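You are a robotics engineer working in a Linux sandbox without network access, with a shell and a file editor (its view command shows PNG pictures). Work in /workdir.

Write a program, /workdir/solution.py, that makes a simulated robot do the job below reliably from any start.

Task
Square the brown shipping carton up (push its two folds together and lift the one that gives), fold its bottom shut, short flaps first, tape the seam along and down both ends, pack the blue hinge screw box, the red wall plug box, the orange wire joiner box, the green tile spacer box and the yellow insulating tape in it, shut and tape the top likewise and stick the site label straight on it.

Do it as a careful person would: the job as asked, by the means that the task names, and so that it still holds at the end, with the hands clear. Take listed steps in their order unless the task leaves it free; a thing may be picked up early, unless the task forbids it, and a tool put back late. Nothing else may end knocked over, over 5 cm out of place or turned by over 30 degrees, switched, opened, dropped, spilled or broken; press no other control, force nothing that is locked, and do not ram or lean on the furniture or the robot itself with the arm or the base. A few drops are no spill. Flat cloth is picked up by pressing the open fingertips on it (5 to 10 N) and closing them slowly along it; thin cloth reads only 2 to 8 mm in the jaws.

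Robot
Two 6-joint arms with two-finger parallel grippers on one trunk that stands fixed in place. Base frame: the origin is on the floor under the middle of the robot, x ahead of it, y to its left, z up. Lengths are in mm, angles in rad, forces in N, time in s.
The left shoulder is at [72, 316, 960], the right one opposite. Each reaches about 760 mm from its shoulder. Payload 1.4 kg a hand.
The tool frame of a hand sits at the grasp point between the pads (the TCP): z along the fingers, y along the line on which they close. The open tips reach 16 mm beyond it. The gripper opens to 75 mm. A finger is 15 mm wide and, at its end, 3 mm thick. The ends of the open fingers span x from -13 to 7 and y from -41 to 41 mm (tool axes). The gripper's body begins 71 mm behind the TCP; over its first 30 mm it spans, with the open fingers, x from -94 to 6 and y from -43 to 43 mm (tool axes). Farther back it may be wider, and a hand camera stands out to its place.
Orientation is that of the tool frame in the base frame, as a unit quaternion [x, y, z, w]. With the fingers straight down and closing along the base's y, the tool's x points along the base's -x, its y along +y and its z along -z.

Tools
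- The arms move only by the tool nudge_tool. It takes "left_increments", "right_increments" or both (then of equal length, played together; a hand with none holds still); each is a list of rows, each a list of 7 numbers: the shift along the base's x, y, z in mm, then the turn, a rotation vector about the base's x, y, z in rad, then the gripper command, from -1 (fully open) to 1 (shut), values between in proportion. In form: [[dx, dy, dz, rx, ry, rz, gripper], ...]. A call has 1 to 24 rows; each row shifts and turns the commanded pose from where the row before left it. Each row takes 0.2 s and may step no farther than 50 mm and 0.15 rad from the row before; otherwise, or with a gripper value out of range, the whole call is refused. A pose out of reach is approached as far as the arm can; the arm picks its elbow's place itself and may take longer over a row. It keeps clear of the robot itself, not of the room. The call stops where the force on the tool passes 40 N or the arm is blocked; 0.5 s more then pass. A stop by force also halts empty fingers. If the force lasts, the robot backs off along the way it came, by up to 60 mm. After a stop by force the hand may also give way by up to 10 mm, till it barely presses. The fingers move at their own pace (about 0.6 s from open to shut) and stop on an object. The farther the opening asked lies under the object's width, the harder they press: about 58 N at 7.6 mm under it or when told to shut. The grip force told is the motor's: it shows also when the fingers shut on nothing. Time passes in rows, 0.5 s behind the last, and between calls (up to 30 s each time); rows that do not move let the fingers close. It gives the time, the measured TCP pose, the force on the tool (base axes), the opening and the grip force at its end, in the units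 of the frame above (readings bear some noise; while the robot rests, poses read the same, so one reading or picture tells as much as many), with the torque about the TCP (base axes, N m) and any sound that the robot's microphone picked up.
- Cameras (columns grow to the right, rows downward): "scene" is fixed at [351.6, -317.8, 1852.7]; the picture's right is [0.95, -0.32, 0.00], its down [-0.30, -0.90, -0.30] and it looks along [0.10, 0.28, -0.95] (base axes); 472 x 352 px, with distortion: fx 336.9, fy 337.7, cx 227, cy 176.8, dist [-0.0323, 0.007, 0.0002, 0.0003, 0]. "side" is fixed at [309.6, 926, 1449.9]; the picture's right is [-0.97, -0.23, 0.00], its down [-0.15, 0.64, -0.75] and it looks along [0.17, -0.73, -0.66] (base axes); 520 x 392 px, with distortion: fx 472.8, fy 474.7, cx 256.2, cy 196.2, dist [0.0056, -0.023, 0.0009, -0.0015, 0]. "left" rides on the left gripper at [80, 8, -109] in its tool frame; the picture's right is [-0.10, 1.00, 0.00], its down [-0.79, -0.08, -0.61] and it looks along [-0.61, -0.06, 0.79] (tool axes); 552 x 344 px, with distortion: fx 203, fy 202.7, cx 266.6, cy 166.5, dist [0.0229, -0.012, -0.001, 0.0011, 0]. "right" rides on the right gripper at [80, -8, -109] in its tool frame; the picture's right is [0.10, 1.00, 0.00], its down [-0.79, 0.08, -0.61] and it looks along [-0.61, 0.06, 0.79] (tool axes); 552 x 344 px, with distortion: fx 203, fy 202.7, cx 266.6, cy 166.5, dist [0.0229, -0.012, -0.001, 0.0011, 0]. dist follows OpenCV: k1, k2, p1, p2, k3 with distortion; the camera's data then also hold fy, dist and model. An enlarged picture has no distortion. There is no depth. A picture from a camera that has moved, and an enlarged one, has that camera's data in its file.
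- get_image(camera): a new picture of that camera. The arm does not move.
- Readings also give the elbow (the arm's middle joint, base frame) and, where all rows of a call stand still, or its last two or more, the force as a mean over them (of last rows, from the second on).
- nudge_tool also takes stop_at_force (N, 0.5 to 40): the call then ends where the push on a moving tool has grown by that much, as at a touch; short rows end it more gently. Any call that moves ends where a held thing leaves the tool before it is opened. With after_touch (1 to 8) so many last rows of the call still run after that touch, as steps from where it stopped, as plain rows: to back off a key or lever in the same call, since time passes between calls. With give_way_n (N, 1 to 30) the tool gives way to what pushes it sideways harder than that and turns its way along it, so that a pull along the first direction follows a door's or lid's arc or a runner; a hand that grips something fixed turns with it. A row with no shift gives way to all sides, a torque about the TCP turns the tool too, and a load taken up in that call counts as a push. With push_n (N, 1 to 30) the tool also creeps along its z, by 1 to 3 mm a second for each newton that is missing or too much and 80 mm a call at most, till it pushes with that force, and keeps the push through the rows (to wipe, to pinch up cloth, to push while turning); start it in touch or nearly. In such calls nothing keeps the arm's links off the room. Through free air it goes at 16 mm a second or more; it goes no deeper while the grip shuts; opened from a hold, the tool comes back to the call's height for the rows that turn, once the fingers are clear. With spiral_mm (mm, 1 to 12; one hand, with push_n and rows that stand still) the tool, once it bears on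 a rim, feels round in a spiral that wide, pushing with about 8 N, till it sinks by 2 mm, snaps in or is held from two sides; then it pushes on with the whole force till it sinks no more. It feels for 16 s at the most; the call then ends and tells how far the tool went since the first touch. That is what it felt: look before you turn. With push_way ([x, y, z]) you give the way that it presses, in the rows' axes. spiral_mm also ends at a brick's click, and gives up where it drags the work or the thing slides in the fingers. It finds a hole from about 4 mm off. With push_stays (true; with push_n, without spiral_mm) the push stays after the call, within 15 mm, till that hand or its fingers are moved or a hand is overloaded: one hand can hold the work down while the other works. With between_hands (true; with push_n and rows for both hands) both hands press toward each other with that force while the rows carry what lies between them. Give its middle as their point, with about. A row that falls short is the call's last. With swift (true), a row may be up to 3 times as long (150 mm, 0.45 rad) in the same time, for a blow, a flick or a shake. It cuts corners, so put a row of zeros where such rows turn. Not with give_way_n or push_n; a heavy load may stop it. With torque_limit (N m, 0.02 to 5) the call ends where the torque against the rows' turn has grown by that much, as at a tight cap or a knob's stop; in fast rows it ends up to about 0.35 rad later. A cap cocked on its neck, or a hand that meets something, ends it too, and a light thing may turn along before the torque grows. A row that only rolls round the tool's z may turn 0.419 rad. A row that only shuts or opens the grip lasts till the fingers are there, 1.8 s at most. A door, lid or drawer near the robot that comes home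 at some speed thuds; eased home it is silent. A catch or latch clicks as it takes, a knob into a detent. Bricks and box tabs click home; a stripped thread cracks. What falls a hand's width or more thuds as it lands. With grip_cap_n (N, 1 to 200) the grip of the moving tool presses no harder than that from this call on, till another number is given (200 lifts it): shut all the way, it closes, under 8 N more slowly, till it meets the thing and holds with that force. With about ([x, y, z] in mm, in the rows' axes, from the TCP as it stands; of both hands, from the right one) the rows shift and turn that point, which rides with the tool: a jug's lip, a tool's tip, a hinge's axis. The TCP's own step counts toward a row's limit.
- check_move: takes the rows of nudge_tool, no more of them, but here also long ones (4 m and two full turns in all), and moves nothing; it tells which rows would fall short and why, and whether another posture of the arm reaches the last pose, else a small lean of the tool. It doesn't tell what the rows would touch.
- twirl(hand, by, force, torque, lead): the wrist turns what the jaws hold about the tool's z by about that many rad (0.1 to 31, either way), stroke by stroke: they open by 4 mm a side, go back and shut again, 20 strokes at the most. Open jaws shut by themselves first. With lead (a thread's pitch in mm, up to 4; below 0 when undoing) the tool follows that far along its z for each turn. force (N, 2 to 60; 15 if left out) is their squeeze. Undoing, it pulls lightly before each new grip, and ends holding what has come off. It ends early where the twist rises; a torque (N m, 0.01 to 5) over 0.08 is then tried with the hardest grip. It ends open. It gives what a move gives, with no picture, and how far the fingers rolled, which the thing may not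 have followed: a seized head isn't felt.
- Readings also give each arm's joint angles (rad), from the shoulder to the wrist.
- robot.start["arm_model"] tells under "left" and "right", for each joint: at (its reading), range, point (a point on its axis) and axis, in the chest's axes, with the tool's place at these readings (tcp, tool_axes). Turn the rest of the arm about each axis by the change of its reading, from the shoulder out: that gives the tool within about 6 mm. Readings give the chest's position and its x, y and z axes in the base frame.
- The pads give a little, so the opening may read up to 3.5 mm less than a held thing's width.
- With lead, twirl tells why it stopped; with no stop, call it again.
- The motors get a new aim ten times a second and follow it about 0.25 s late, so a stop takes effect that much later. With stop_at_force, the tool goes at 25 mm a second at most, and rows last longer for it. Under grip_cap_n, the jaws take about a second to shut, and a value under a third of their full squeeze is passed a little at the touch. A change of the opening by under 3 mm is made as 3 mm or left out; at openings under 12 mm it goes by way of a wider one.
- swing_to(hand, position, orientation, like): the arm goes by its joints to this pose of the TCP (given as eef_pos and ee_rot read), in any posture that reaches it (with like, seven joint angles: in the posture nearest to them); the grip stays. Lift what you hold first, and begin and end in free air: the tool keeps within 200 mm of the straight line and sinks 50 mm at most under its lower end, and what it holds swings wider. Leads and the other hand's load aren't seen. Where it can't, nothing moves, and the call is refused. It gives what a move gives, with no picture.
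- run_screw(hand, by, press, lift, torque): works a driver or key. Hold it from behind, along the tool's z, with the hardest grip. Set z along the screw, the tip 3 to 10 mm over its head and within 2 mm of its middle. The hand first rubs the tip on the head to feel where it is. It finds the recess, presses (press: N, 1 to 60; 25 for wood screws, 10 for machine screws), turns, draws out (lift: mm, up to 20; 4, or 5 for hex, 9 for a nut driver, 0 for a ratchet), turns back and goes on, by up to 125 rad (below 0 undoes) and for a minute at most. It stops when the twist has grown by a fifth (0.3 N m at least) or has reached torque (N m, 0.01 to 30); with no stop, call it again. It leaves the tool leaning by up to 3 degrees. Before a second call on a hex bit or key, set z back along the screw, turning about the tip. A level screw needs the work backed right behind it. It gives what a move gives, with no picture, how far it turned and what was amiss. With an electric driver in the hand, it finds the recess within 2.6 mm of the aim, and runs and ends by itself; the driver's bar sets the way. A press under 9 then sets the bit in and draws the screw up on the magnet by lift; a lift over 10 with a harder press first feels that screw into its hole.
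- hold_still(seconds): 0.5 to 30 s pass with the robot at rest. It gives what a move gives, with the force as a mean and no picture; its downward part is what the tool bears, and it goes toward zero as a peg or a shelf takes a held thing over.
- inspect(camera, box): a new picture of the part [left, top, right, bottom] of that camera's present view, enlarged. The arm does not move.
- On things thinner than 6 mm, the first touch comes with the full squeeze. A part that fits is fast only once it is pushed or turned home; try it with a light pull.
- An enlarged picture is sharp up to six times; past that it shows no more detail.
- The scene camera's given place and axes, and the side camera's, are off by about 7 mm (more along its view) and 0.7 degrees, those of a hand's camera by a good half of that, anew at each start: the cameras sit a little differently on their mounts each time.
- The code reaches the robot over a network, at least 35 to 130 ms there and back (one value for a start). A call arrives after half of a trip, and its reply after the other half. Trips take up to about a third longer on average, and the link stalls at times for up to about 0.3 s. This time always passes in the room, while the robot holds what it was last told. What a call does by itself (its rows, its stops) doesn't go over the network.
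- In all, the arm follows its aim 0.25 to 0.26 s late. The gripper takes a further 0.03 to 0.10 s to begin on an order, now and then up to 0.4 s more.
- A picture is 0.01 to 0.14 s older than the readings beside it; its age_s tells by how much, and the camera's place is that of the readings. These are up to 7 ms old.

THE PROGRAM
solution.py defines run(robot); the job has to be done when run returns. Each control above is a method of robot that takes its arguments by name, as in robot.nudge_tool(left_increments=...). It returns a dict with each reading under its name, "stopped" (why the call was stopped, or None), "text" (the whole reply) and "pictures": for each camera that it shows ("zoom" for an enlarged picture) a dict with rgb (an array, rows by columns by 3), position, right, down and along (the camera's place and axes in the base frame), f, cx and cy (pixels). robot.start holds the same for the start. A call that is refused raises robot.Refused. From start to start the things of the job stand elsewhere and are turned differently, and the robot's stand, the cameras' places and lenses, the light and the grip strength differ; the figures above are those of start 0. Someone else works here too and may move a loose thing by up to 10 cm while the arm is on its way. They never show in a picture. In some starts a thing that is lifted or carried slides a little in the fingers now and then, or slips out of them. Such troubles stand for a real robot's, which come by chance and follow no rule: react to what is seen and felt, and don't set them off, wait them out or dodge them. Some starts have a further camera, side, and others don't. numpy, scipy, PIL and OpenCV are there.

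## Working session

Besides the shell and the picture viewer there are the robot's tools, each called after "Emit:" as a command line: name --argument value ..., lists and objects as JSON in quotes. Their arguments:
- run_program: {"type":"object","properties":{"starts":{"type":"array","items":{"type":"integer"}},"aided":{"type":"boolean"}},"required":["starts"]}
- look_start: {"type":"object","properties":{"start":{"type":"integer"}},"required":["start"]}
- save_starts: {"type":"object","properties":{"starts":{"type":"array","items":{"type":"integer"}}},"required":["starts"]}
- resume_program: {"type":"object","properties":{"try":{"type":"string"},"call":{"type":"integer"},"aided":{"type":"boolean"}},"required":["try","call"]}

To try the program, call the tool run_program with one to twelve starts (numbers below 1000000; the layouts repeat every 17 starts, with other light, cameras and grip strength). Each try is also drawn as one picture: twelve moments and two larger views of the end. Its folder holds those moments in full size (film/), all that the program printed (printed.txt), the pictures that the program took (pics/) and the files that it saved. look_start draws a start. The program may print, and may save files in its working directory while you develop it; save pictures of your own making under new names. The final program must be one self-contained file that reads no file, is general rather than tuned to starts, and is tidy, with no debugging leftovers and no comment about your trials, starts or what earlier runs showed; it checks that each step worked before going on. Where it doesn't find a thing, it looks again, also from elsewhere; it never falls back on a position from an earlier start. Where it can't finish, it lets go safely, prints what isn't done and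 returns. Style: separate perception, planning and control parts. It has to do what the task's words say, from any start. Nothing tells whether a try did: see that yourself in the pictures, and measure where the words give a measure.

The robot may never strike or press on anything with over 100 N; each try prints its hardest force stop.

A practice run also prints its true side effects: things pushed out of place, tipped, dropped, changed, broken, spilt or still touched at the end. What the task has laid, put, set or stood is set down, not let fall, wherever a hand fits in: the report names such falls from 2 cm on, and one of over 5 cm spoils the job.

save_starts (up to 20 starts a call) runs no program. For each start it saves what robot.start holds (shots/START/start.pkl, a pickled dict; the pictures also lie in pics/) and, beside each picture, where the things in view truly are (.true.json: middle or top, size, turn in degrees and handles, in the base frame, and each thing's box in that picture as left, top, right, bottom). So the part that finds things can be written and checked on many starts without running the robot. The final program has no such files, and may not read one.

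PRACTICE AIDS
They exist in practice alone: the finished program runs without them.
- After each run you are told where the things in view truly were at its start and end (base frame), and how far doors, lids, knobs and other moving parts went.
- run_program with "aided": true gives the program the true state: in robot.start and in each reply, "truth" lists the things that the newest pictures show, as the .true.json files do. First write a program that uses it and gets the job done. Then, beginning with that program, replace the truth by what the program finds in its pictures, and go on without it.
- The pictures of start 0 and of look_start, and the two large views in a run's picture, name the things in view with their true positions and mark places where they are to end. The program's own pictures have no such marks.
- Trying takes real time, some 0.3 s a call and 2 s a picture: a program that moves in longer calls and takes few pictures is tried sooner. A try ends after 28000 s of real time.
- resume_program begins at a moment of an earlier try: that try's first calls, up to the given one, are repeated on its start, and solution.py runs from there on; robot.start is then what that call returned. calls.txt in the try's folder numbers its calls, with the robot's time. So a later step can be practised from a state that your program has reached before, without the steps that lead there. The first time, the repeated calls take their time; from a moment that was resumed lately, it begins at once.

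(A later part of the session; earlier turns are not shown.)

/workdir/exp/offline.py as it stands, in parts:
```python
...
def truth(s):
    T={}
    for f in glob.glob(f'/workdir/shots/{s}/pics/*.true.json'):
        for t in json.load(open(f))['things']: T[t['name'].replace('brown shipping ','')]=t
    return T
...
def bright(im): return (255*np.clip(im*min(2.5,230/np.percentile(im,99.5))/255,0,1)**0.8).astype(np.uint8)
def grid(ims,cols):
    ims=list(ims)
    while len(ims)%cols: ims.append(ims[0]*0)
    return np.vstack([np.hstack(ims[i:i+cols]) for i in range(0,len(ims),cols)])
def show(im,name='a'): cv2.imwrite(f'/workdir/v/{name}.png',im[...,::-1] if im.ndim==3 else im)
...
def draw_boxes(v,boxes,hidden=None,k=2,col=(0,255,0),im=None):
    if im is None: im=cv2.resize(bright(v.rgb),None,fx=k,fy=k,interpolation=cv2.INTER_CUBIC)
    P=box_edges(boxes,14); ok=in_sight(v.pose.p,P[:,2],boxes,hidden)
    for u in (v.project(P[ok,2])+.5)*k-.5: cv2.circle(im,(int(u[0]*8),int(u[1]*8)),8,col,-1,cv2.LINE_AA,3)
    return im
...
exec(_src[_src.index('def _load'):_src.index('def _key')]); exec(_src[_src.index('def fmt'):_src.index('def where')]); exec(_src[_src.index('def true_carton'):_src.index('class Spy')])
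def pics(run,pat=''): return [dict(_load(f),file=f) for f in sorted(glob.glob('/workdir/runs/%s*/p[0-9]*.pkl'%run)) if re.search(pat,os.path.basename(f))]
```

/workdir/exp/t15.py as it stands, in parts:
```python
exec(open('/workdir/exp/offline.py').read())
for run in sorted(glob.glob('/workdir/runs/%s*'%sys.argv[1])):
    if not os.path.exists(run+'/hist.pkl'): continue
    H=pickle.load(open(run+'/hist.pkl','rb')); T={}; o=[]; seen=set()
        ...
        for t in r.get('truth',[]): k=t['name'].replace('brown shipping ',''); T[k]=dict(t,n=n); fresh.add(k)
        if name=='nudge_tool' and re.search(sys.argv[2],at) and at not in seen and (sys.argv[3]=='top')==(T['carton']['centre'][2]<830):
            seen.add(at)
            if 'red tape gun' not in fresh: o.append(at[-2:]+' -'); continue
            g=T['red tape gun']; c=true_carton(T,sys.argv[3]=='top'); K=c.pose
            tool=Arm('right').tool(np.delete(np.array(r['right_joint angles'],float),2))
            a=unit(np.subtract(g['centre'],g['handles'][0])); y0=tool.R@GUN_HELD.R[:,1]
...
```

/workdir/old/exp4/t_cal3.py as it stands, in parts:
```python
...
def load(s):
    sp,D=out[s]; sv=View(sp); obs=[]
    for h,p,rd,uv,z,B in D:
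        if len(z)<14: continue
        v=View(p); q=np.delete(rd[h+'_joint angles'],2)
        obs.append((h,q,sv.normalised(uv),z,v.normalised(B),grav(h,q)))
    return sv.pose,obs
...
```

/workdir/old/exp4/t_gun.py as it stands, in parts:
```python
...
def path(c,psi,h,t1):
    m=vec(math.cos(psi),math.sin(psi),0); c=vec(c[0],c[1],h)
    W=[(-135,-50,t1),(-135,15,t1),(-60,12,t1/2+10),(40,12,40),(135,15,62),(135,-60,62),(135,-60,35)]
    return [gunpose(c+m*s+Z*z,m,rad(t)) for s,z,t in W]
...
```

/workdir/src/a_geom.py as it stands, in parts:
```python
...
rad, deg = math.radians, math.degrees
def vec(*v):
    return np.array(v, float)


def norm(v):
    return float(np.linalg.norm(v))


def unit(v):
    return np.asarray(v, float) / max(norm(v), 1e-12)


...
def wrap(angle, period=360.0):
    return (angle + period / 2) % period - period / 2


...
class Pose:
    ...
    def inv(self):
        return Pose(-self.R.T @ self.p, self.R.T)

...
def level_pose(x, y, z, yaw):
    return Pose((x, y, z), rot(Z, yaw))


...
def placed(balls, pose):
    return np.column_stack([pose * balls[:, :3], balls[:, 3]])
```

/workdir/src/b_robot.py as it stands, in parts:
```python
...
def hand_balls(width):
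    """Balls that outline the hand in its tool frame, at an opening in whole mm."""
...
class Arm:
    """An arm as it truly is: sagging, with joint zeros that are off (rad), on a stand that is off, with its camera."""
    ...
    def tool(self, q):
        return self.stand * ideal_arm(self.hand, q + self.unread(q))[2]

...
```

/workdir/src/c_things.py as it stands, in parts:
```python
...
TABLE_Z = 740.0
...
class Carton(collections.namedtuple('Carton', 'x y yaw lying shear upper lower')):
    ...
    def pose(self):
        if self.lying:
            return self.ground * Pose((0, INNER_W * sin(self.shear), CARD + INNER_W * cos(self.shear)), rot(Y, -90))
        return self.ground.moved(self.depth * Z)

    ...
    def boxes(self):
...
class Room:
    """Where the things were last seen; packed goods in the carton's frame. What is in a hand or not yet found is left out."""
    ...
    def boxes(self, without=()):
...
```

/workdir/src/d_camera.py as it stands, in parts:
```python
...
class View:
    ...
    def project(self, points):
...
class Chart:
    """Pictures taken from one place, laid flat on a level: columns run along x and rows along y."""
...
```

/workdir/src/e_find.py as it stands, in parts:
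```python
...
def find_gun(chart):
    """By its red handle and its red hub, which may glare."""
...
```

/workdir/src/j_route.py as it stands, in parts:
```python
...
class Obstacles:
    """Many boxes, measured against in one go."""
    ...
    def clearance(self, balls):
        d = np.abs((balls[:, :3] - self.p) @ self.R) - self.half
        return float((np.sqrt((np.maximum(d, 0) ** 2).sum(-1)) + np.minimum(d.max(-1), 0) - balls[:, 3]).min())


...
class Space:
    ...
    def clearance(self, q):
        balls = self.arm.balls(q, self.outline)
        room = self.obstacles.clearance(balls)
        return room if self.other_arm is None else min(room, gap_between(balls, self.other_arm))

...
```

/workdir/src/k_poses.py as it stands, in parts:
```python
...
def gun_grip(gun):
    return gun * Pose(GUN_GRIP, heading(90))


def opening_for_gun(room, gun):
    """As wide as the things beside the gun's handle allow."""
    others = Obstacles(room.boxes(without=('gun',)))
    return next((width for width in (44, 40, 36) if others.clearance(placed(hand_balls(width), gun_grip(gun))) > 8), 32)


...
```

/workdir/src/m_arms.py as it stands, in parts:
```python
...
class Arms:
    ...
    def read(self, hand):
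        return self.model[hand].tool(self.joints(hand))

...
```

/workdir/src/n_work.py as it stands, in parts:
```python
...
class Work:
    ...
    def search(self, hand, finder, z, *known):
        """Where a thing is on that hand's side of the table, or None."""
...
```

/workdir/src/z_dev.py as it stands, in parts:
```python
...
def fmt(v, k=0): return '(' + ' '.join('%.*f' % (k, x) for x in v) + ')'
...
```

```bash
cd /workdir; export OMP_NUM_THREADS=1; f(){ ./lg 076_$1 10 10 . | grep -B$2 -m1 "$3" | cut -c1-170; }; echo 5; f 5 22 TROUBLE | grep -v "sweep\|carton:4"; echo 16; f 16 20 TROUBLE | grep -v "sweep"; echo 9; f 9 14 "step failed"; echo 12; f 12 7 TROUBLE; sed -n 16,25p src/k_poses.py
```

```text
5
#306 tape_left_half:8 R(431 167 1131) e(4 -1 -3) F(1 0 -3) w21.8
#308 tape_left_half:9 L(384 -10 949) e(-5 5 -11) F(-1 -4 18) w58.2 | S(441 -11) y-1.0 s-1 (90 90 90 90)
#310 tape_left_half:10 R(429 140 1132) e(2 -5 0) F(3 11 -1) w21.9
#312 tape_left_half:11 R(430 140 1162) e(3 -5 -2) F(-1 4 -7) w21.9 heard: rip
#314 tape_left_half:12 R(438 88 1194) e(4 3 -6) F(0 0 -4) w21.8
#316 tape_left_half:13 R(462 27 1190) e(2 1 -2) F(2 2 -2) w21.8
#318 tape_left_half:14 R(460 26 1186) e(0 0 4) F(0 2 3) w21.8 heard: rip
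#320 tape_left_half:15 R(459 -65 1182) e(1 6 -1) F(1 2 4) w21.8 heard: rip, rip
#322 tape_left_half:16 R(449 -282 1225) e(4 -4 -6) F(-1 0 -8) w21.8 heard: snap
#324 tape_left_half:17 L(387 -11 996) e(-2 4 -4) F(0 -1 0) w59.8 | S(439 -10) y-1.0 s-1 (90 90 90 90)
#326 tape_left_half:18 R(491 -402 1159) e(5 -2 48) F(2 0 0) w0.0 heard: thud stopped in row 8 (right hand): the held thing left the tool; the commanded pose is now the me
#328 recover:3 L(386 -9 994) e(-1 3 -3) F(0 0 -1) w59.8 R(489 -401 1202) e(-2 1 43) F(-2 0 -1) w0.0
#330 recover:5 L(385 -9 993) e(-2 2 -4) F(1 0 -1) w74.9
#332 recover:9 R(286 -517 1067) e(2 3 0) F(-2 1 -3) w0.0
#334 recover:9 L(291 519 1060) e(0 4 -5) F(2 1 1) w74.9
#336 sight_gun:2 R(284 -518 1067) e(0 1 0) F(0 1 0) w74.6
   !! TROUBLE at sight_gun:5 the tape gun is not to be found
16
#563 grip_gun:4 R(434 -350 797) e(1 5 3) F(0 0 1) w44.8
#565 grip_gun:4 R(433 -350 797) e(0 5 1) F(1 0 0) w44.8
#567 grip_gun:4 R(434 -350 797) e(0 4 0) F(1 0 1) w44.8
#569 grip_gun:5 R(436 -349 762) e(2 5 3) F(0 0 0) w44.8
#571 grip_gun:7 R(434 -349 759) e(2 4 2) F(0 0 1) w44.8
#573 grip_gun:8 R(432 -349 758) e(1 5 1) F(0 0 1) w22.0
#575 take_gun:5 R(544 -340 948) e(-100 -1 -51) F(1 0 -1) w22.0
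#577 take_gun:5 R(643 -338 998) e(-1 1 -2) F(-2 0 -2) w22.0
#579 take_gun:6 R(644 -337 998) e(0 2 -2) F(0 0 -4) w21.9
#581 take_gun:8 R(644 -336 1027) e(1 3 -12) F(0 -1 -4) w21.9
#583 carton:4 R(539 -386 1147) e(53 14 36) F(2 1 0) w0.0 | S(437 -4) y0.0 s-2 (90 90 90 90) stopped in row 5 (right hand): the held thing left the tool; the commanded pos
#585 recover:3 L(295 507 1064) e(1 -1 -1) F(-1 -1 0) w0.0 R(534 -384 1195) e(-5 1 48) F(0 0 -1) w0.0
#587 recover:9 R(293 -515 1067) e(1 2 1) F(-1 2 -2) w0.0
#589 sight_gun:2 R(291 -515 1066) e(0 1 0) F(0 0 1) w74.9
   !! TROUBLE at sight_gun:5 the tape gun is not to be found
9
#402 tape_right_half:9 R(441 -155 1151) e(0 0 1) F(0 0 -4) w21.7
#404 tape_right_half:10 R(440 -156 1132) e(0 -2 5) F(0 -1 4) w21.7
#406 tape_right_half:11 R(436 -305 1110) e(-3 3 -2) F(0 1 2) w21.7
#408 tape_right_half:12 R(438 -365 1064) e(0 1 19) F(0 0 0) w0.0 | S(462 -16) y-2.0 s-2 (90 90 90 90) heard: thud stopped in row 13 (right hand): the held thing left the 
#410 recover:3 L(560 39 1101) e(67 -32 137) F(-2 1 1) w59.7 R(437 -362 1078) e(0 3 14) F(0 0 2) w0.0
#412 recover:5 L(560 39 1102) e(67 -32 138) F(-1 0 0) w74.9
#414 recover:9 L(466 487 1190) e(180 -17 129) F(-1 0 -2) w74.9
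#415 recover:9 w0.0 CHECK left hand would fall short: row 1, 2, 3, 4 (row 1: joint 4 at its end (1 is at the shoulder); short by 24.0 mm and 0.14 rad; no clear posture re
#417 sight_gun:2 R(437 -362 1077) e(0 3 14) F(1 0 0) w74.9
#418 sweep:3 w0.0 CHECK left hand would fall short: row 1, 2, 3, 4 (row 1: joint 4 at its end (1 is at the shoulder); short by 36.0 mm and 0.122 rad; no clear posture rea
#419 recover:3 w0.0 CHECK left hand would fall short: row 1, 2, 3, 4, 5, 6 (row 1: joint 4 at its end (1 is at the shoulder); short by 29.0 mm and 0.087 rad; no clear pos
#420 recover:3 w0.0 CHECK left hand would fall short: row 1, 2, 3, 4, 5, 6 (row 1: joint 4 at its end (1 is at the shoulder); short by 29.0 mm and 0.087 rad; no clear pos
#421 recover:3 w0.0 CHECK left hand would fall short: row 1, 2, 3, 4, 5, 6 (row 1: joint 4 at its end (1 is at the shoulder); short by 29.0 mm and 0.087 rad; no clear pos
#422 recover:3 w0.0 CHECK left hand would fall short: row 1, 2, 3, 4, 5, 6 (row 1: joint 4 at its end (1 is at the shoulder); short by 29.0 mm and 0.087 rad; no clear pos
   !! step failed: a move is out of reach
12
#251 sight_gun:6 R(501 -301 881) e(0 1 1) F(3 0 1) w74.6
#254 grip_gun:2 R(502 -301 880) e(1 1 0) F(2 0 1) w32.0
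#256 grip_gun:3 R(501 -303 800) e(2 2 2) F(0 0 1) w32.0
#258 grip_gun:4 R(498 -304 796) e(1 2 0) F(1 0 1) w32.0
#260 grip_gun:4 R(498 -304 797) e(0 2 -2) F(0 0 1) w32.0
#262 grip_gun:4 R(500 -304 799) e(1 2 -1) F(-1 0 0) w32.0
#264 grip_gun:5 R(504 -302 780) e(5 4 18) F(0 2 8) w31.7
   !! TROUBLE at grip_gun:6 the fingers do not get down round the tape gun's handle
def touch(frame, point, axes, force=(0, 0, 0), tip=TIP):
    """The tool pose that has `tip` at a point and pushes there with a force; all three are given in the frame."""
    return (frame * Pose(vec(*point) - axes @ tip, axes)).pushing(frame.R @ force, frame * point)


def wobble(attempt, size):
    """A small level shift that differs from one attempt to the next, so that a retry does not repeat a near miss."""
    return size * vec(cos(125 * attempt), sin(125 * attempt), 0) if attempt else 0 * Z
```

```bash
cd /workdir; export OMP_NUM_THREADS=1; cat > exp/t16.py <<'E'
exec(open('/workdir/exp/offline.py').read())
for run in sorted(glob.glob('/workdir/runs/%s*'%sys.argv[1])):
    H=pickle.load(open(run+'/hist.pkl','rb')); o=[]; last=None
    for n,name,at,kw,r in H:
        g=[t for t in r.get('truth',[]) if t['name']=='red tape gun']
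        if name!='nudge_tool': continue
        if 'left the tool' in (r['stopped'] or '') and 'right' in r['stopped']: o.append('LOST#%d(%s)'%(n,at)); last=None
        if not g or not 16<r['right_grip_width']<27: continue
        g=g[0]; tool=Arm('right').tool(np.delete(np.array(r['right_joint angles'],float),2))
        p=tool.inv()*g['handles'][0]; a=tool.R.T@unit(np.subtract(g['centre'],g['handles'][0]))
        v=vec(p[0],p[2]-p[0]*a[2]/a[0],deg(math.atan2(a[2],a[0])))
        if 'grip_gun' in at: o.append('\n  '); last=None
        if last is None or np.abs(v-last).max()>3.5:
            if not re.search('put_gun_back:(9|1)',at): o.append('%s%s'%(at.replace('tape_','').replace('_half','').replace('_gun',''),fmt(v))); last=v
    print(run.split('_')[-1],*o)
E
for s in 5 9 16 4 13; do python3 exp/t16.py 076_start$s; done | cut -c1-420
```

```text
start5 
   grip:8(-15 7 180) take:5(9 -0 57) take:5(15 -3 21) right:7(19 -2 22) right:13(15 -1 23) measure:2(19 -0 22) left:8(22 -5 22) left:14(19 -1 23) LOST#326(tape_left_half:18)
start9 
   grip:8(-15 6 178) take:5(14 -4 63) take:5(26 2 20) measure:2(17 4 21) right:15(21 6 20) right:17(26 4 20) measure:2(20 4 19) left:8(29 5 18) left:10(26 5 18) measure:2(19 4 19) put_back:5(31 3 18) 
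   grip:8(-18 5 179) take:5(13 -0 62) take:5(28 3 21) measure:2(18 6 22) right:9(25 8 21) LOST#408(tape_right_half:12)
start16 
   grip:8(-17 10 -180) take:5(11 -2 61) take:5(22 -4 19) measure:2(19 -8 19) right:9(21 -1 18) right:13(16 -5 19) right:16(19 -1 19) measure:2(19 -8 18) left:8(27 0 18) left:15(22 -0 18) measure:2(19 -8 18) put_back:5(24 -3 18) 
   grip:8(-18 9 -180) take:5(9 -1 68) take:5(23 -3 19) carton:4(19 -0 19) measure:2(22 -8 16) right:9(26 -1 15) right:10(22 -0 16) right:13(18 -3 16) right:15(22 -1 16) measure:2(23 -8 16) put_back:5(25 -2 16) 
   grip:8(-18 10 -180) take:5(12 -3 62) take:5(24 -5 18) measure:2(20 -8 18) right:9(24 -2 18) right:12(19 -5 18) put_back:5(23 -4 18) 
   grip:8(-20 9 -180) take:5(12 -2 62) take:5(25 -4 19) LOST#583(carton:4)
start4 
   grip:8(-17 5 -179) take:5(2 12 65) take:5(13 1 23) carton:4(12 5 24) right:4(15 6 24) right:17(12 5 24) measure:2(16 6 25) left:8(16 -0 24) left:12(20 2 23) left:16(17 7 23) put_back:5(18 1 22) 
   grip:8(-13 8 -179) take:5(21 -26 61) take:5(31 -24 21) carton:4(31 -20 17) measure:2(35 -19 19) right:17(30 -20 17) measure:2(35 -18 18) left:8(38 -26 18) left:12(39 -22 19) left:16(35 -20 23) measure:2(40 -19 21) put_back:5(38 -24 19) LOST#836(put_gun_back:9) 
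   grip:8(-16 6 -179) 
   grip:8(-17 4 -179) take:5(-1 19 71) take:5(13 2 22) carton:4(10 7 21) measure:2(17 7 21) right:15(13 7 21) measure:2(17 7 21) put_back:5(15 2 20)
start13 
   grip:8(-21 8 179) take:5(19 -4 54) take:5(32 0 16) measure:2(22 -1 17) right:9(27 4 16) right:13(21 2 17) right:15(28 2 16) right:17(34 2 14) measure:2(26 -1 16) left:8(36 6 14) left:10(32 4 15) left:18(35 1 14) measure:2(26 -1 16) put_back:5(36 1 14) 
   grip:8(-19 6 179) take:5(16 -4 60) take:5(32 -3 18) measure:2(21 -1 18) right:9(31 1 17) right:10(27 1 18) right:13(23 0 19) right:15(31 -1 18) measure:2(25 -2 19) put_back:5(34 -1 17) put_back:8(36 -1 13) 
   grip:8(-20 7 179) take:5(18 -7 61) take:5(34 -3 17) measure:2(24 -2 19) right:9(28 1 18) right:13(22 0 19) right:15(30 -0 18) measure:2(25 -2 19) put_back:5(33 -2 17) 
   grip:8(-19 8 179) take:5(20 -5 54) take:5(34 -3 17) measure:2(24 -3 18) right:9(28 1 17) right:13(22 -0 18) right:15(30 -0 17) measure:2(23 -2 18) put_back:5(34 -3 17) put_back:8(35 -2 13)
```

```bash
cd /workdir; export OMP_NUM_THREADS=1; cat > exp/t17.py <<'E'
exec(open('/workdir/exp/offline.py').read())
ims=[]
for run in ('076_start5','076_start16','075_start3'):
    A=[a for a in pics(run,'sweep_') if run+'/' in a['file'] and int(os.path.basename(a['file'])[1:5])>120]
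    t=A[-1]['truth']['red tape gun']; print(run,{k:v for k,v in t.items() if k not in('box','name')})
    c=vec(*t['centre'])
    for cam in ('scene','right'):
        B=[a for a in A if a['file'].endswith(cam+'.pkl')]
        a=min(B,key=lambda a:norm(a['view'].project(c)-a['view'].size/2)/a['view'].K[0,0]**1.2)
        ch=Chart([a['view']],c[:2]-200,c[:2]+200,770,0.8); ims.append(np.ascontiguousarray(bright(ch.rgb).transpose(1,0,2)[::-1,::-1][:498,:498]))
show(grid(ims[0::2]+ims[1::2],3))
E
python3 exp/t17.py
```

```text
076_start5 {'centre': [538.0, -334.0, 767.0], 'size': [307.0, 125.0, 58.0], 'yaw': -57.0, 'tilt': 176, 'foot_top_z': [727.0, 808.0], 'handles': [[502.0, -247.0, 761.0]], 'n': 1230}Traceback (most recent call last):
  File "/workdir/exp/t17.py", line 9, in <module>
    a=min(B,key=lambda a:norm(a['view'].project(c)-a['view'].size/2)/a['view'].K[0,0]**1.2)
ValueError: min() iterable argument is empty
```

View /workdir/v/a.png

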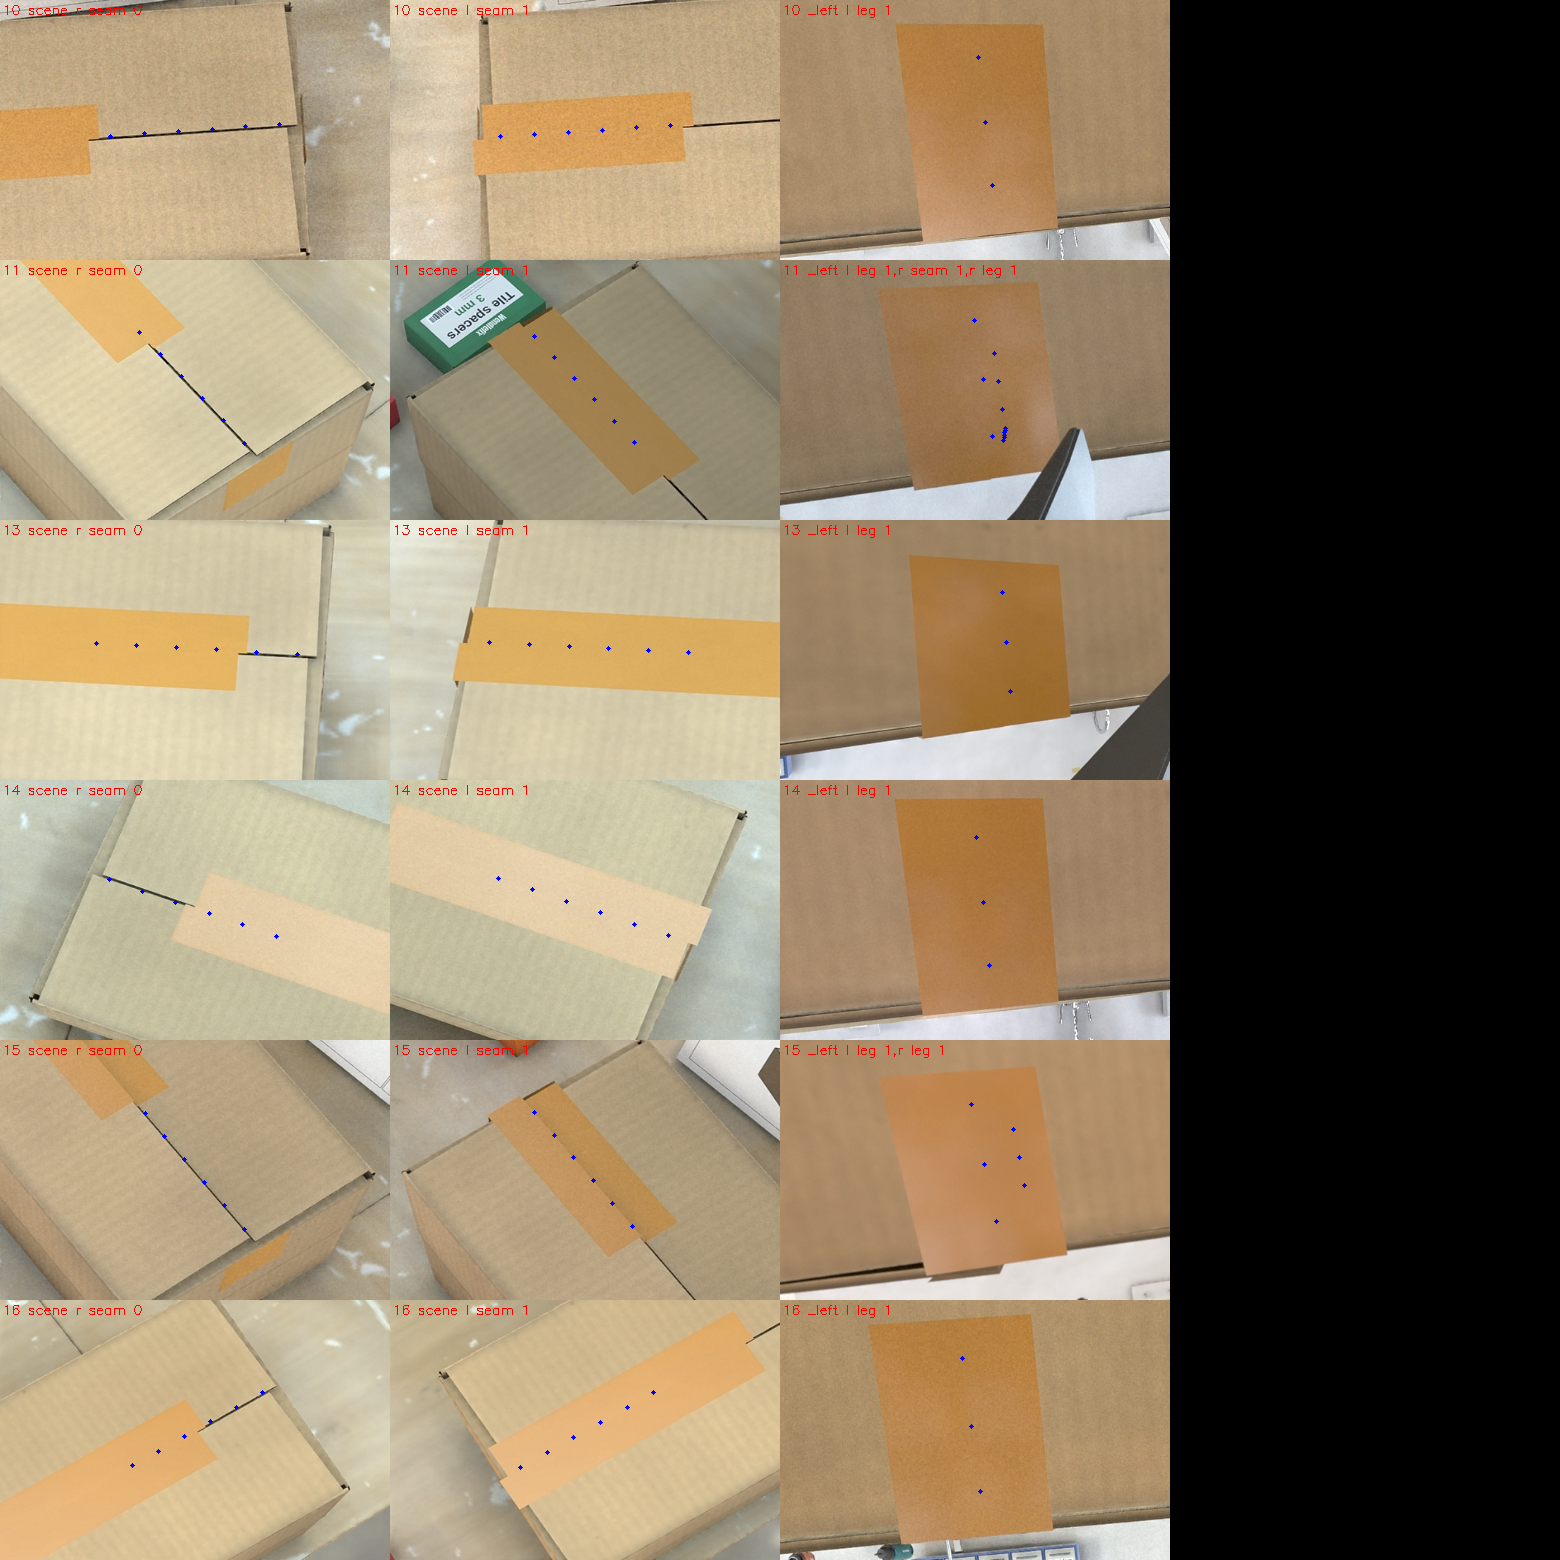

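```bash
cd /workdir; export OMP_NUM_THREADS=1; sed -i "s/pics(run,'sweep_')/pics(run,'sweep_|survey_|listcomp_')/" exp/t17.py; rm v/a.png; python3 exp/t17.py
```

```text
076_start5 {'centre': [538.0, -334.0, 767.0], 'size': [307.0, 125.0, 58.0], 'yaw': -57.0, 'tilt': 176, 'foot_top_z': [727.0, 808.0], 'handles': [[502.0, -247.0, 761.0]], 'n': 1230}
076_start16 {'centre': [562.0, -208.0, 767.0], 'size': [307.0, 125.0, 58.0], 'yaw': -20.0, 'tilt': 176, 'foot_top_z': [727.0, 808.0], 'handles': [[480.0, -161.0, 761.0]], 'n': 728}
075_start3 {'centre': [520.0, -386.0, 789.0], 'size': [307.0, 125.0, 58.0], 'yaw': 6.0, 'tilt': 90, 'foot_top_z': [676.0, 903.0], 'handles': [[427.0, -396.0, 772.0]], 'n': 218}
```

View /workdir/v/a.png

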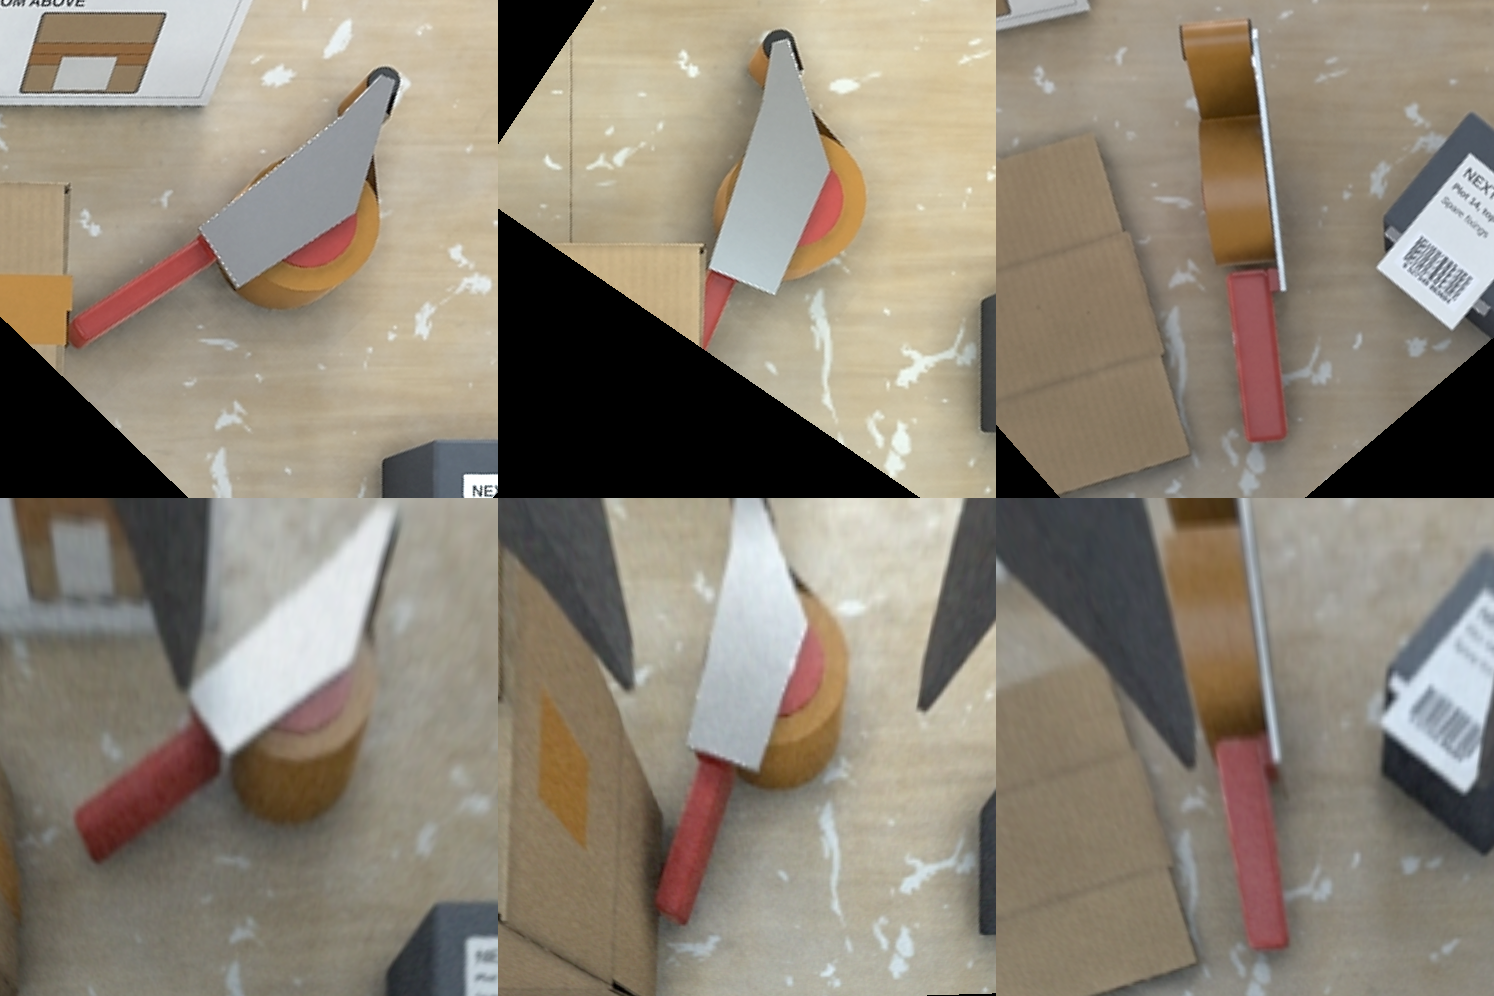

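```bash
cd /workdir; export OMP_NUM_THREADS=1; cat > exp/t18.py <<'E'
exec(open('/workdir/exp/offline.py').read())
for run in sorted(glob.glob('/workdir/runs/076*')):
    A=[a for a in pics(os.path.basename(run),'sight_gun_right') if run+'/' in a['file']][:3]; o=[]
    for a in A:
        t=a['truth']['red tape gun']; c=vec(*t['centre']); f=find_gun(Chart([a['view']],c[:2]-260,c[:2]+260,TABLE_Z,1.0))
        if f.pose: o.append('%s %.1f m%.1f w%d'%(fmt((f.pose.p-t['handles'][0])[:2]),wrap(f.pose.yaw-t['yaw']),f.misfit,opening_for_gun(a['room'],f.pose)))
    print(run[-7:],*o,sep=' | ')
a=[a for a in pics('076_start12','sight_gun_right')][1]
im=draw_boxes(a['view'],a['room'].boxes(),np.zeros((1,4))); show(im)
E
python3 exp/t18.py; ./lg 076_12 10 10 'grip_gun:5' | head -7 | cut -c1-90; cat src/b_robot.py | sed -n 1,50p
```

```text
start10 | (3 3) -0.1 m1.6 w40 | (1 1) 0.8 m1.5 w44 | (2 1) 0.9 m1.5 w44
start11 | (1 -3) 0.7 m1.7 w32 | (2 -1) 0.8 m1.7 w44 | (2 -2) 1.2 m1.8 w40
start12 | (8 -2) 0.7 m15.6 w32 | (9 -2) 0.5 m1.7 w32 | (9 -5) 0.2 m1.7 w32
start13 | (4 1) 0.8 m1.5 w32 | (2 2) 0.7 m1.7 w44 | (4 1) 0.7 m1.5 w44
start14 | (3 -2) 0.9 m1.3 w44 | (3 1) 0.5 m1.4 w44 | (2 -2) 0.9 m1.5 w44
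start15 | (5 -0) 0.3 m1.7 w44 | (2 0) 0.1 m1.6 w44 | (3 0) 0.2 m1.6 w44
start16 | (8 -1) 0.8 m1.6 w32 | (9 -1) 0.7 m1.6 w44 | (10 -1) 0.8 m1.6 w44
_start4 | (11 -1) 0.7 m1.6 w44 | (10 1) 0.6 m1.7 w44 | (12 -1) 0.5 m1.5 w44
_start5 | (8 1) 0.5 m1.4 w32
_start7 | (6 1) 0.2 m1.8 w44 | (4 1) 0.3 m1.9 w44 | (7 -1) 0.4 m1.8 w44
_start8 | (5 -1) 0.4 m1.6 w32 | (5 -1) 0.4 m1.8 w44 | (5 -1) 0.1 m1.7 w44
_start9 | (3 -3) 0.8 m1.7 w44 | (2 -2) 0.9 m2.0 w44 | (3 -1) 0.3 m1.7 w44
##### 076_start12
#264 grip_gun:5 R(504 -302 780) e(5 4 18) F(0 2 8) w31.7
#287 grip_gun:5 R(504 -302 779) e(6 6 22) F(-3 2 7) w31.7
#312 grip_gun:5 R(503 -303 780) e(5 6 23) F(-3 2 7) w32.0
#333 grip_gun:5 R(504 -301 777) e(5 5 21) F(-4 3 7) w32.3
#360 grip_gun:5 R(502 -299 776) e(6 4 21) F(-1 2 6) w32.0
#385 grip_gun:5 R(501 -299 776) e(2 1 19) F(0 0 5) w32.0


# ======================================================================================
# MODELS: the robot (each arm has six joints: yaw, three pitches, wrist swing, roll)
# ======================================================================================
HANDS = ('left', 'right')
SIDE = {'left': 1.0, 'right': -1.0}
OTHER = {'left': 'right', 'right': 'left'}
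UPPER_ARM, FOREARM, FOREARM_BEND = 264.0, math.hypot(245, 60), math.atan2(60, 245)
WRIST_LINK, TCP_FROM_WRIST = 74.0, vec(44.0, 0, 166.3)
JOINT_LOW = vec(-2.57, -1.52, FOREARM_BEND + 0.12, -1.52, 0.1, -2.045)
JOINT_HIGH = vec(3.0, 2.04, 3.04, 1.52, 3.04, 2.045)
JOINT_STIFFNESS = vec(80, 80, 80, 10, 10, 10)  # N m / rad
TIP = vec(-2, 0, 16)                           # middle of the shut fingertips, in the tool frame
MOUNT = {'left': Pose((80.1, 7.9, -109.1), exp_rot((-0.4967, -0.5475, 1.6014))),
         'right': Pose((80.1, -7.9, -109.1), exp_rot((-0.5334, -0.484, 1.4153)))}
TRUNK = [Box(Pose((60, 0, 870)), (160, 800, 100)), Box(Pose((40, 0, 1100)), (100, 100, 500))]


def arm_base(hand):
    return vec(60, 300 * SIDE[hand], 960)


def ideal_arm(hand, q):
    """A point on each joint's axis, each axis, and the tool pose, as the robot reckons them at joints q."""
    s = SIDE[hand]
    base = exp_rot(-s * q[0] * Z)
    upper, fore, link = (base @ exp_rot(pitch * Y) for pitch in np.cumsum(q[1:4]) - (0, math.pi / 2, math.pi / 2))
    shoulder = arm_base(hand) + 20 * base[:, 0]
    elbow = shoulder + UPPER_ARM * upper[:, 2]
    pitch = elbow + fore @ vec(245, 0, 60)
    wrist = pitch + WRIST_LINK * link[:, 0]
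    R = link @ exp_rot(s * (q[4] - math.pi / 2) * Z) @ exp_rot(-s * q[5] * X) @ np.column_stack([-Z, Y, X])
    axes = np.array([-s * Z, base[:, 1], base[:, 1], base[:, 1], s * link[:, 2], -s * R[:, 2]])
    return np.array([arm_base(hand), shoulder, elbow, pitch, wrist, wrist]), axes, Pose(wrist + R @ TCP_FROM_WRIST, R)


def ideal_joints(hand, pose):
    """The inverse of ideal_arm; toward a pose that is too far, the arm is stretched straight."""
    s = SIDE[hand]
    wrist = pose.p - pose.R @ TCP_FROM_WRIST - arm_base(hand)
    yaw = math.atan2(wrist[1], wrist[0])
    R = exp_rot(-yaw * Z) @ pose.R
    pitch, swing, roll = math.atan2(-R[2, 2], R[0, 2]), math.asin(np.clip(R[1, 2], -1, 1)), math.atan2(R[1, 0], R[1, 1])
    out, up = math.hypot(*wrist[:2]) - 20 - WRIST_LINK * math.cos(pitch), wrist[2] + WRIST_LINK * math.sin(pitch)
    bend = math.acos(np.clip((out ** 2 + up ** 2 - UPPER_ARM ** 2 - FOREARM ** 2) / (2 * UPPER_ARM * FOREARM), -1, 1))
    shoulder = math.atan2(out, up) - math.atan2(FOREARM * math.sin(bend), UPPER_ARM + FOREARM * math.cos(bend))
    elbow = bend + FOREARM_BEND
    return vec(-s * yaw, shoulder, elbow, wrap(pitch - shoulder - elbow + math.pi / 2, 2 * math.pi), math.pi / 2 + s * swing, -s * roll)
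```

View /workdir/v/a.png

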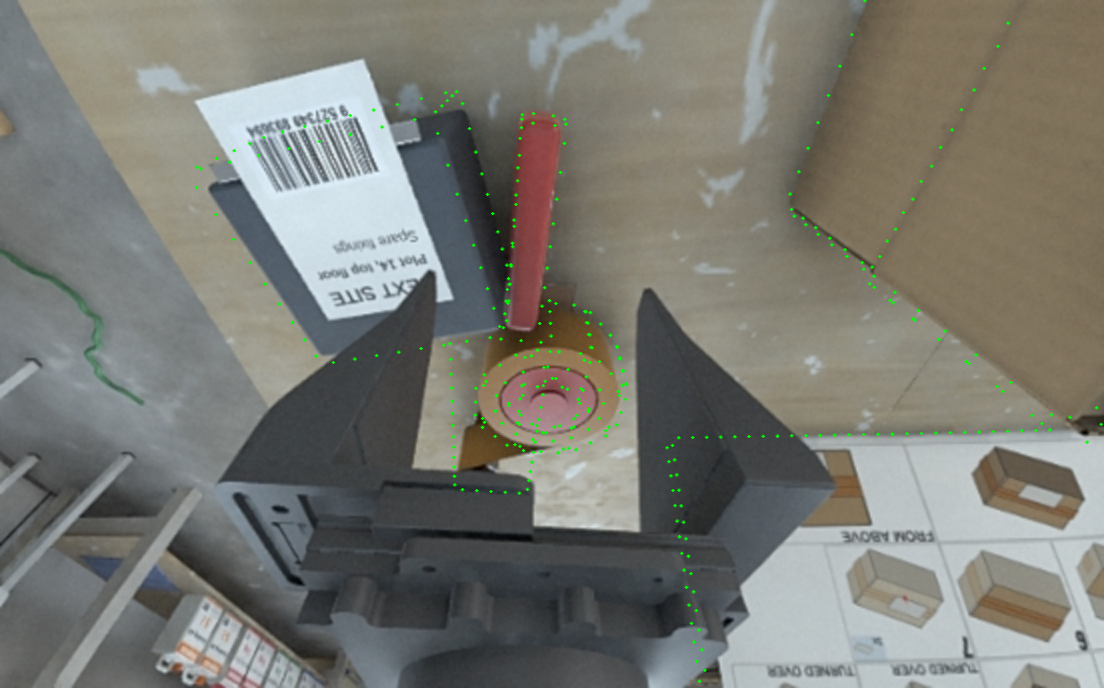

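```bash
cd /workdir; export OMP_NUM_THREADS=1; cat > exp/t19.py <<'E'
exec(open('/workdir/exp/offline.py').read())
for s in range(17):
    try: T=truth(s)
    except Exception: continue
    if 'red tape gun' not in T or 'site label' not in T: continue
    g=T['red tape gun']; l=T['site label']; G=level_pose(*g['handles'][0],g['yaw']); r=Room(); r.feeder=level_pose(*l['centre'],l['yaw']+90)
    O=Obstacles(r.boxes())
    print(s,fmt(G.p),g['yaw'],'feeder in gun',fmt(G.inv()*r.feeder.p),'%.0f'%wrap(r.feeder.yaw-G.yaw),[round(O.clearance(placed(hand_balls(w),gun_grip(G)))) for w in (32,44)])
H=pickle.load(open('/workdir/runs/076_start12/hist.pkl','rb'))
for n,name,at,kw,r in H:
    if n in (262,264,287,333,385):
        T={t['name']:t for t in r['truth']}; print(n,[(k[:9],T[k]['centre'],T[k]['yaw'],T[k].get('handles')) for k in ('red tape gun','label feeder') if k in T])
E
python3 exp/t19.py; sed -n '/^def hand_balls/,/^$/p' src/b_robot.py
```

```text
3 (441 -418 769) 10.0 feeder in gun (46 -148 46) -49 [52, 47]
4 (471 -250 769) -2.0 feeder in gun (-38 -194 46) 20 [72, 66]
7 (401 -368 769) -5.0 feeder in gun (-38 -159 46) -9 [61, 55]
11 (351 -411 769) 2.0 feeder in gun (-15 -104 46) -2 [9, 3]
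15 (429 -373 769) 0.0 feeder in gun (-26 -180 46) -19 [75, 69]
262 [('red tape ', [612.0, -302.0, 769.0], -8.0, [[517.0, -306.0, 769.0]]), ('label fee', [515.0, -392.0, 777.0], -81.0, None)]
264 [('red tape ', [612.0, -302.0, 769.0], -8.0, [[517.0, -306.0, 769.0]]), ('label fee', [515.0, -392.0, 777.0], -81.0, None)]
287 [('red tape ', [612.0, -302.0, 769.0], -8.0, [[517.0, -305.0, 769.0]]), ('label fee', [515.0, -392.0, 777.0], -81.0, None)]
333 [('red tape ', [612.0, -301.0, 769.0], -9.0, [[517.0, -305.0, 769.0]]), ('label fee', [515.0, -392.0, 777.0], -81.0, None)]
385 [('red tape ', [612.0, -299.0, 769.0], -10.0, [[517.0, -300.0, 769.0]]), ('label fee', [515.0, -392.0, 777.0], -81.0, None)]
def hand_balls(width):
    """Balls that outline the hand in its tool frame, at an opening in whole mm."""
    parts = []
    for s in (-1, 1):
        inner, outer = s * (width / 2 + 1.5), s * (width / 2 + 25)
        for tip, root in (((4, inner, 14), (4, inner, -68)), ((4, inner, 14), (4, outer, -60)),
                          ((-9, inner, 14), (-25, inner, -22)), ((-25, inner, -22), (-88, inner, -66)),
                          ((-9, inner, 14), (-40, outer, -62)), ((4, outer, -62), (-88, outer, -66))):
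            parts.append(beads(tip, root, 1.5, 9))
        parts += [beads((-4, s * 33, -84), (-84, s * 33, -84), 12, 16)]
    parts += [beads((x, -17, -84), (x, 17, -84), 12, 17) for x in (-4, -84)]
    parts += [beads((-44, 0, -110), (-44, 0, -166), 33, 20), beads((0, 0, -135), (80, 0, -130), 8, 12),
              beads((88, -8, -124), (88, 8, -124), 20, 16)]
    return np.vstack(parts)
```

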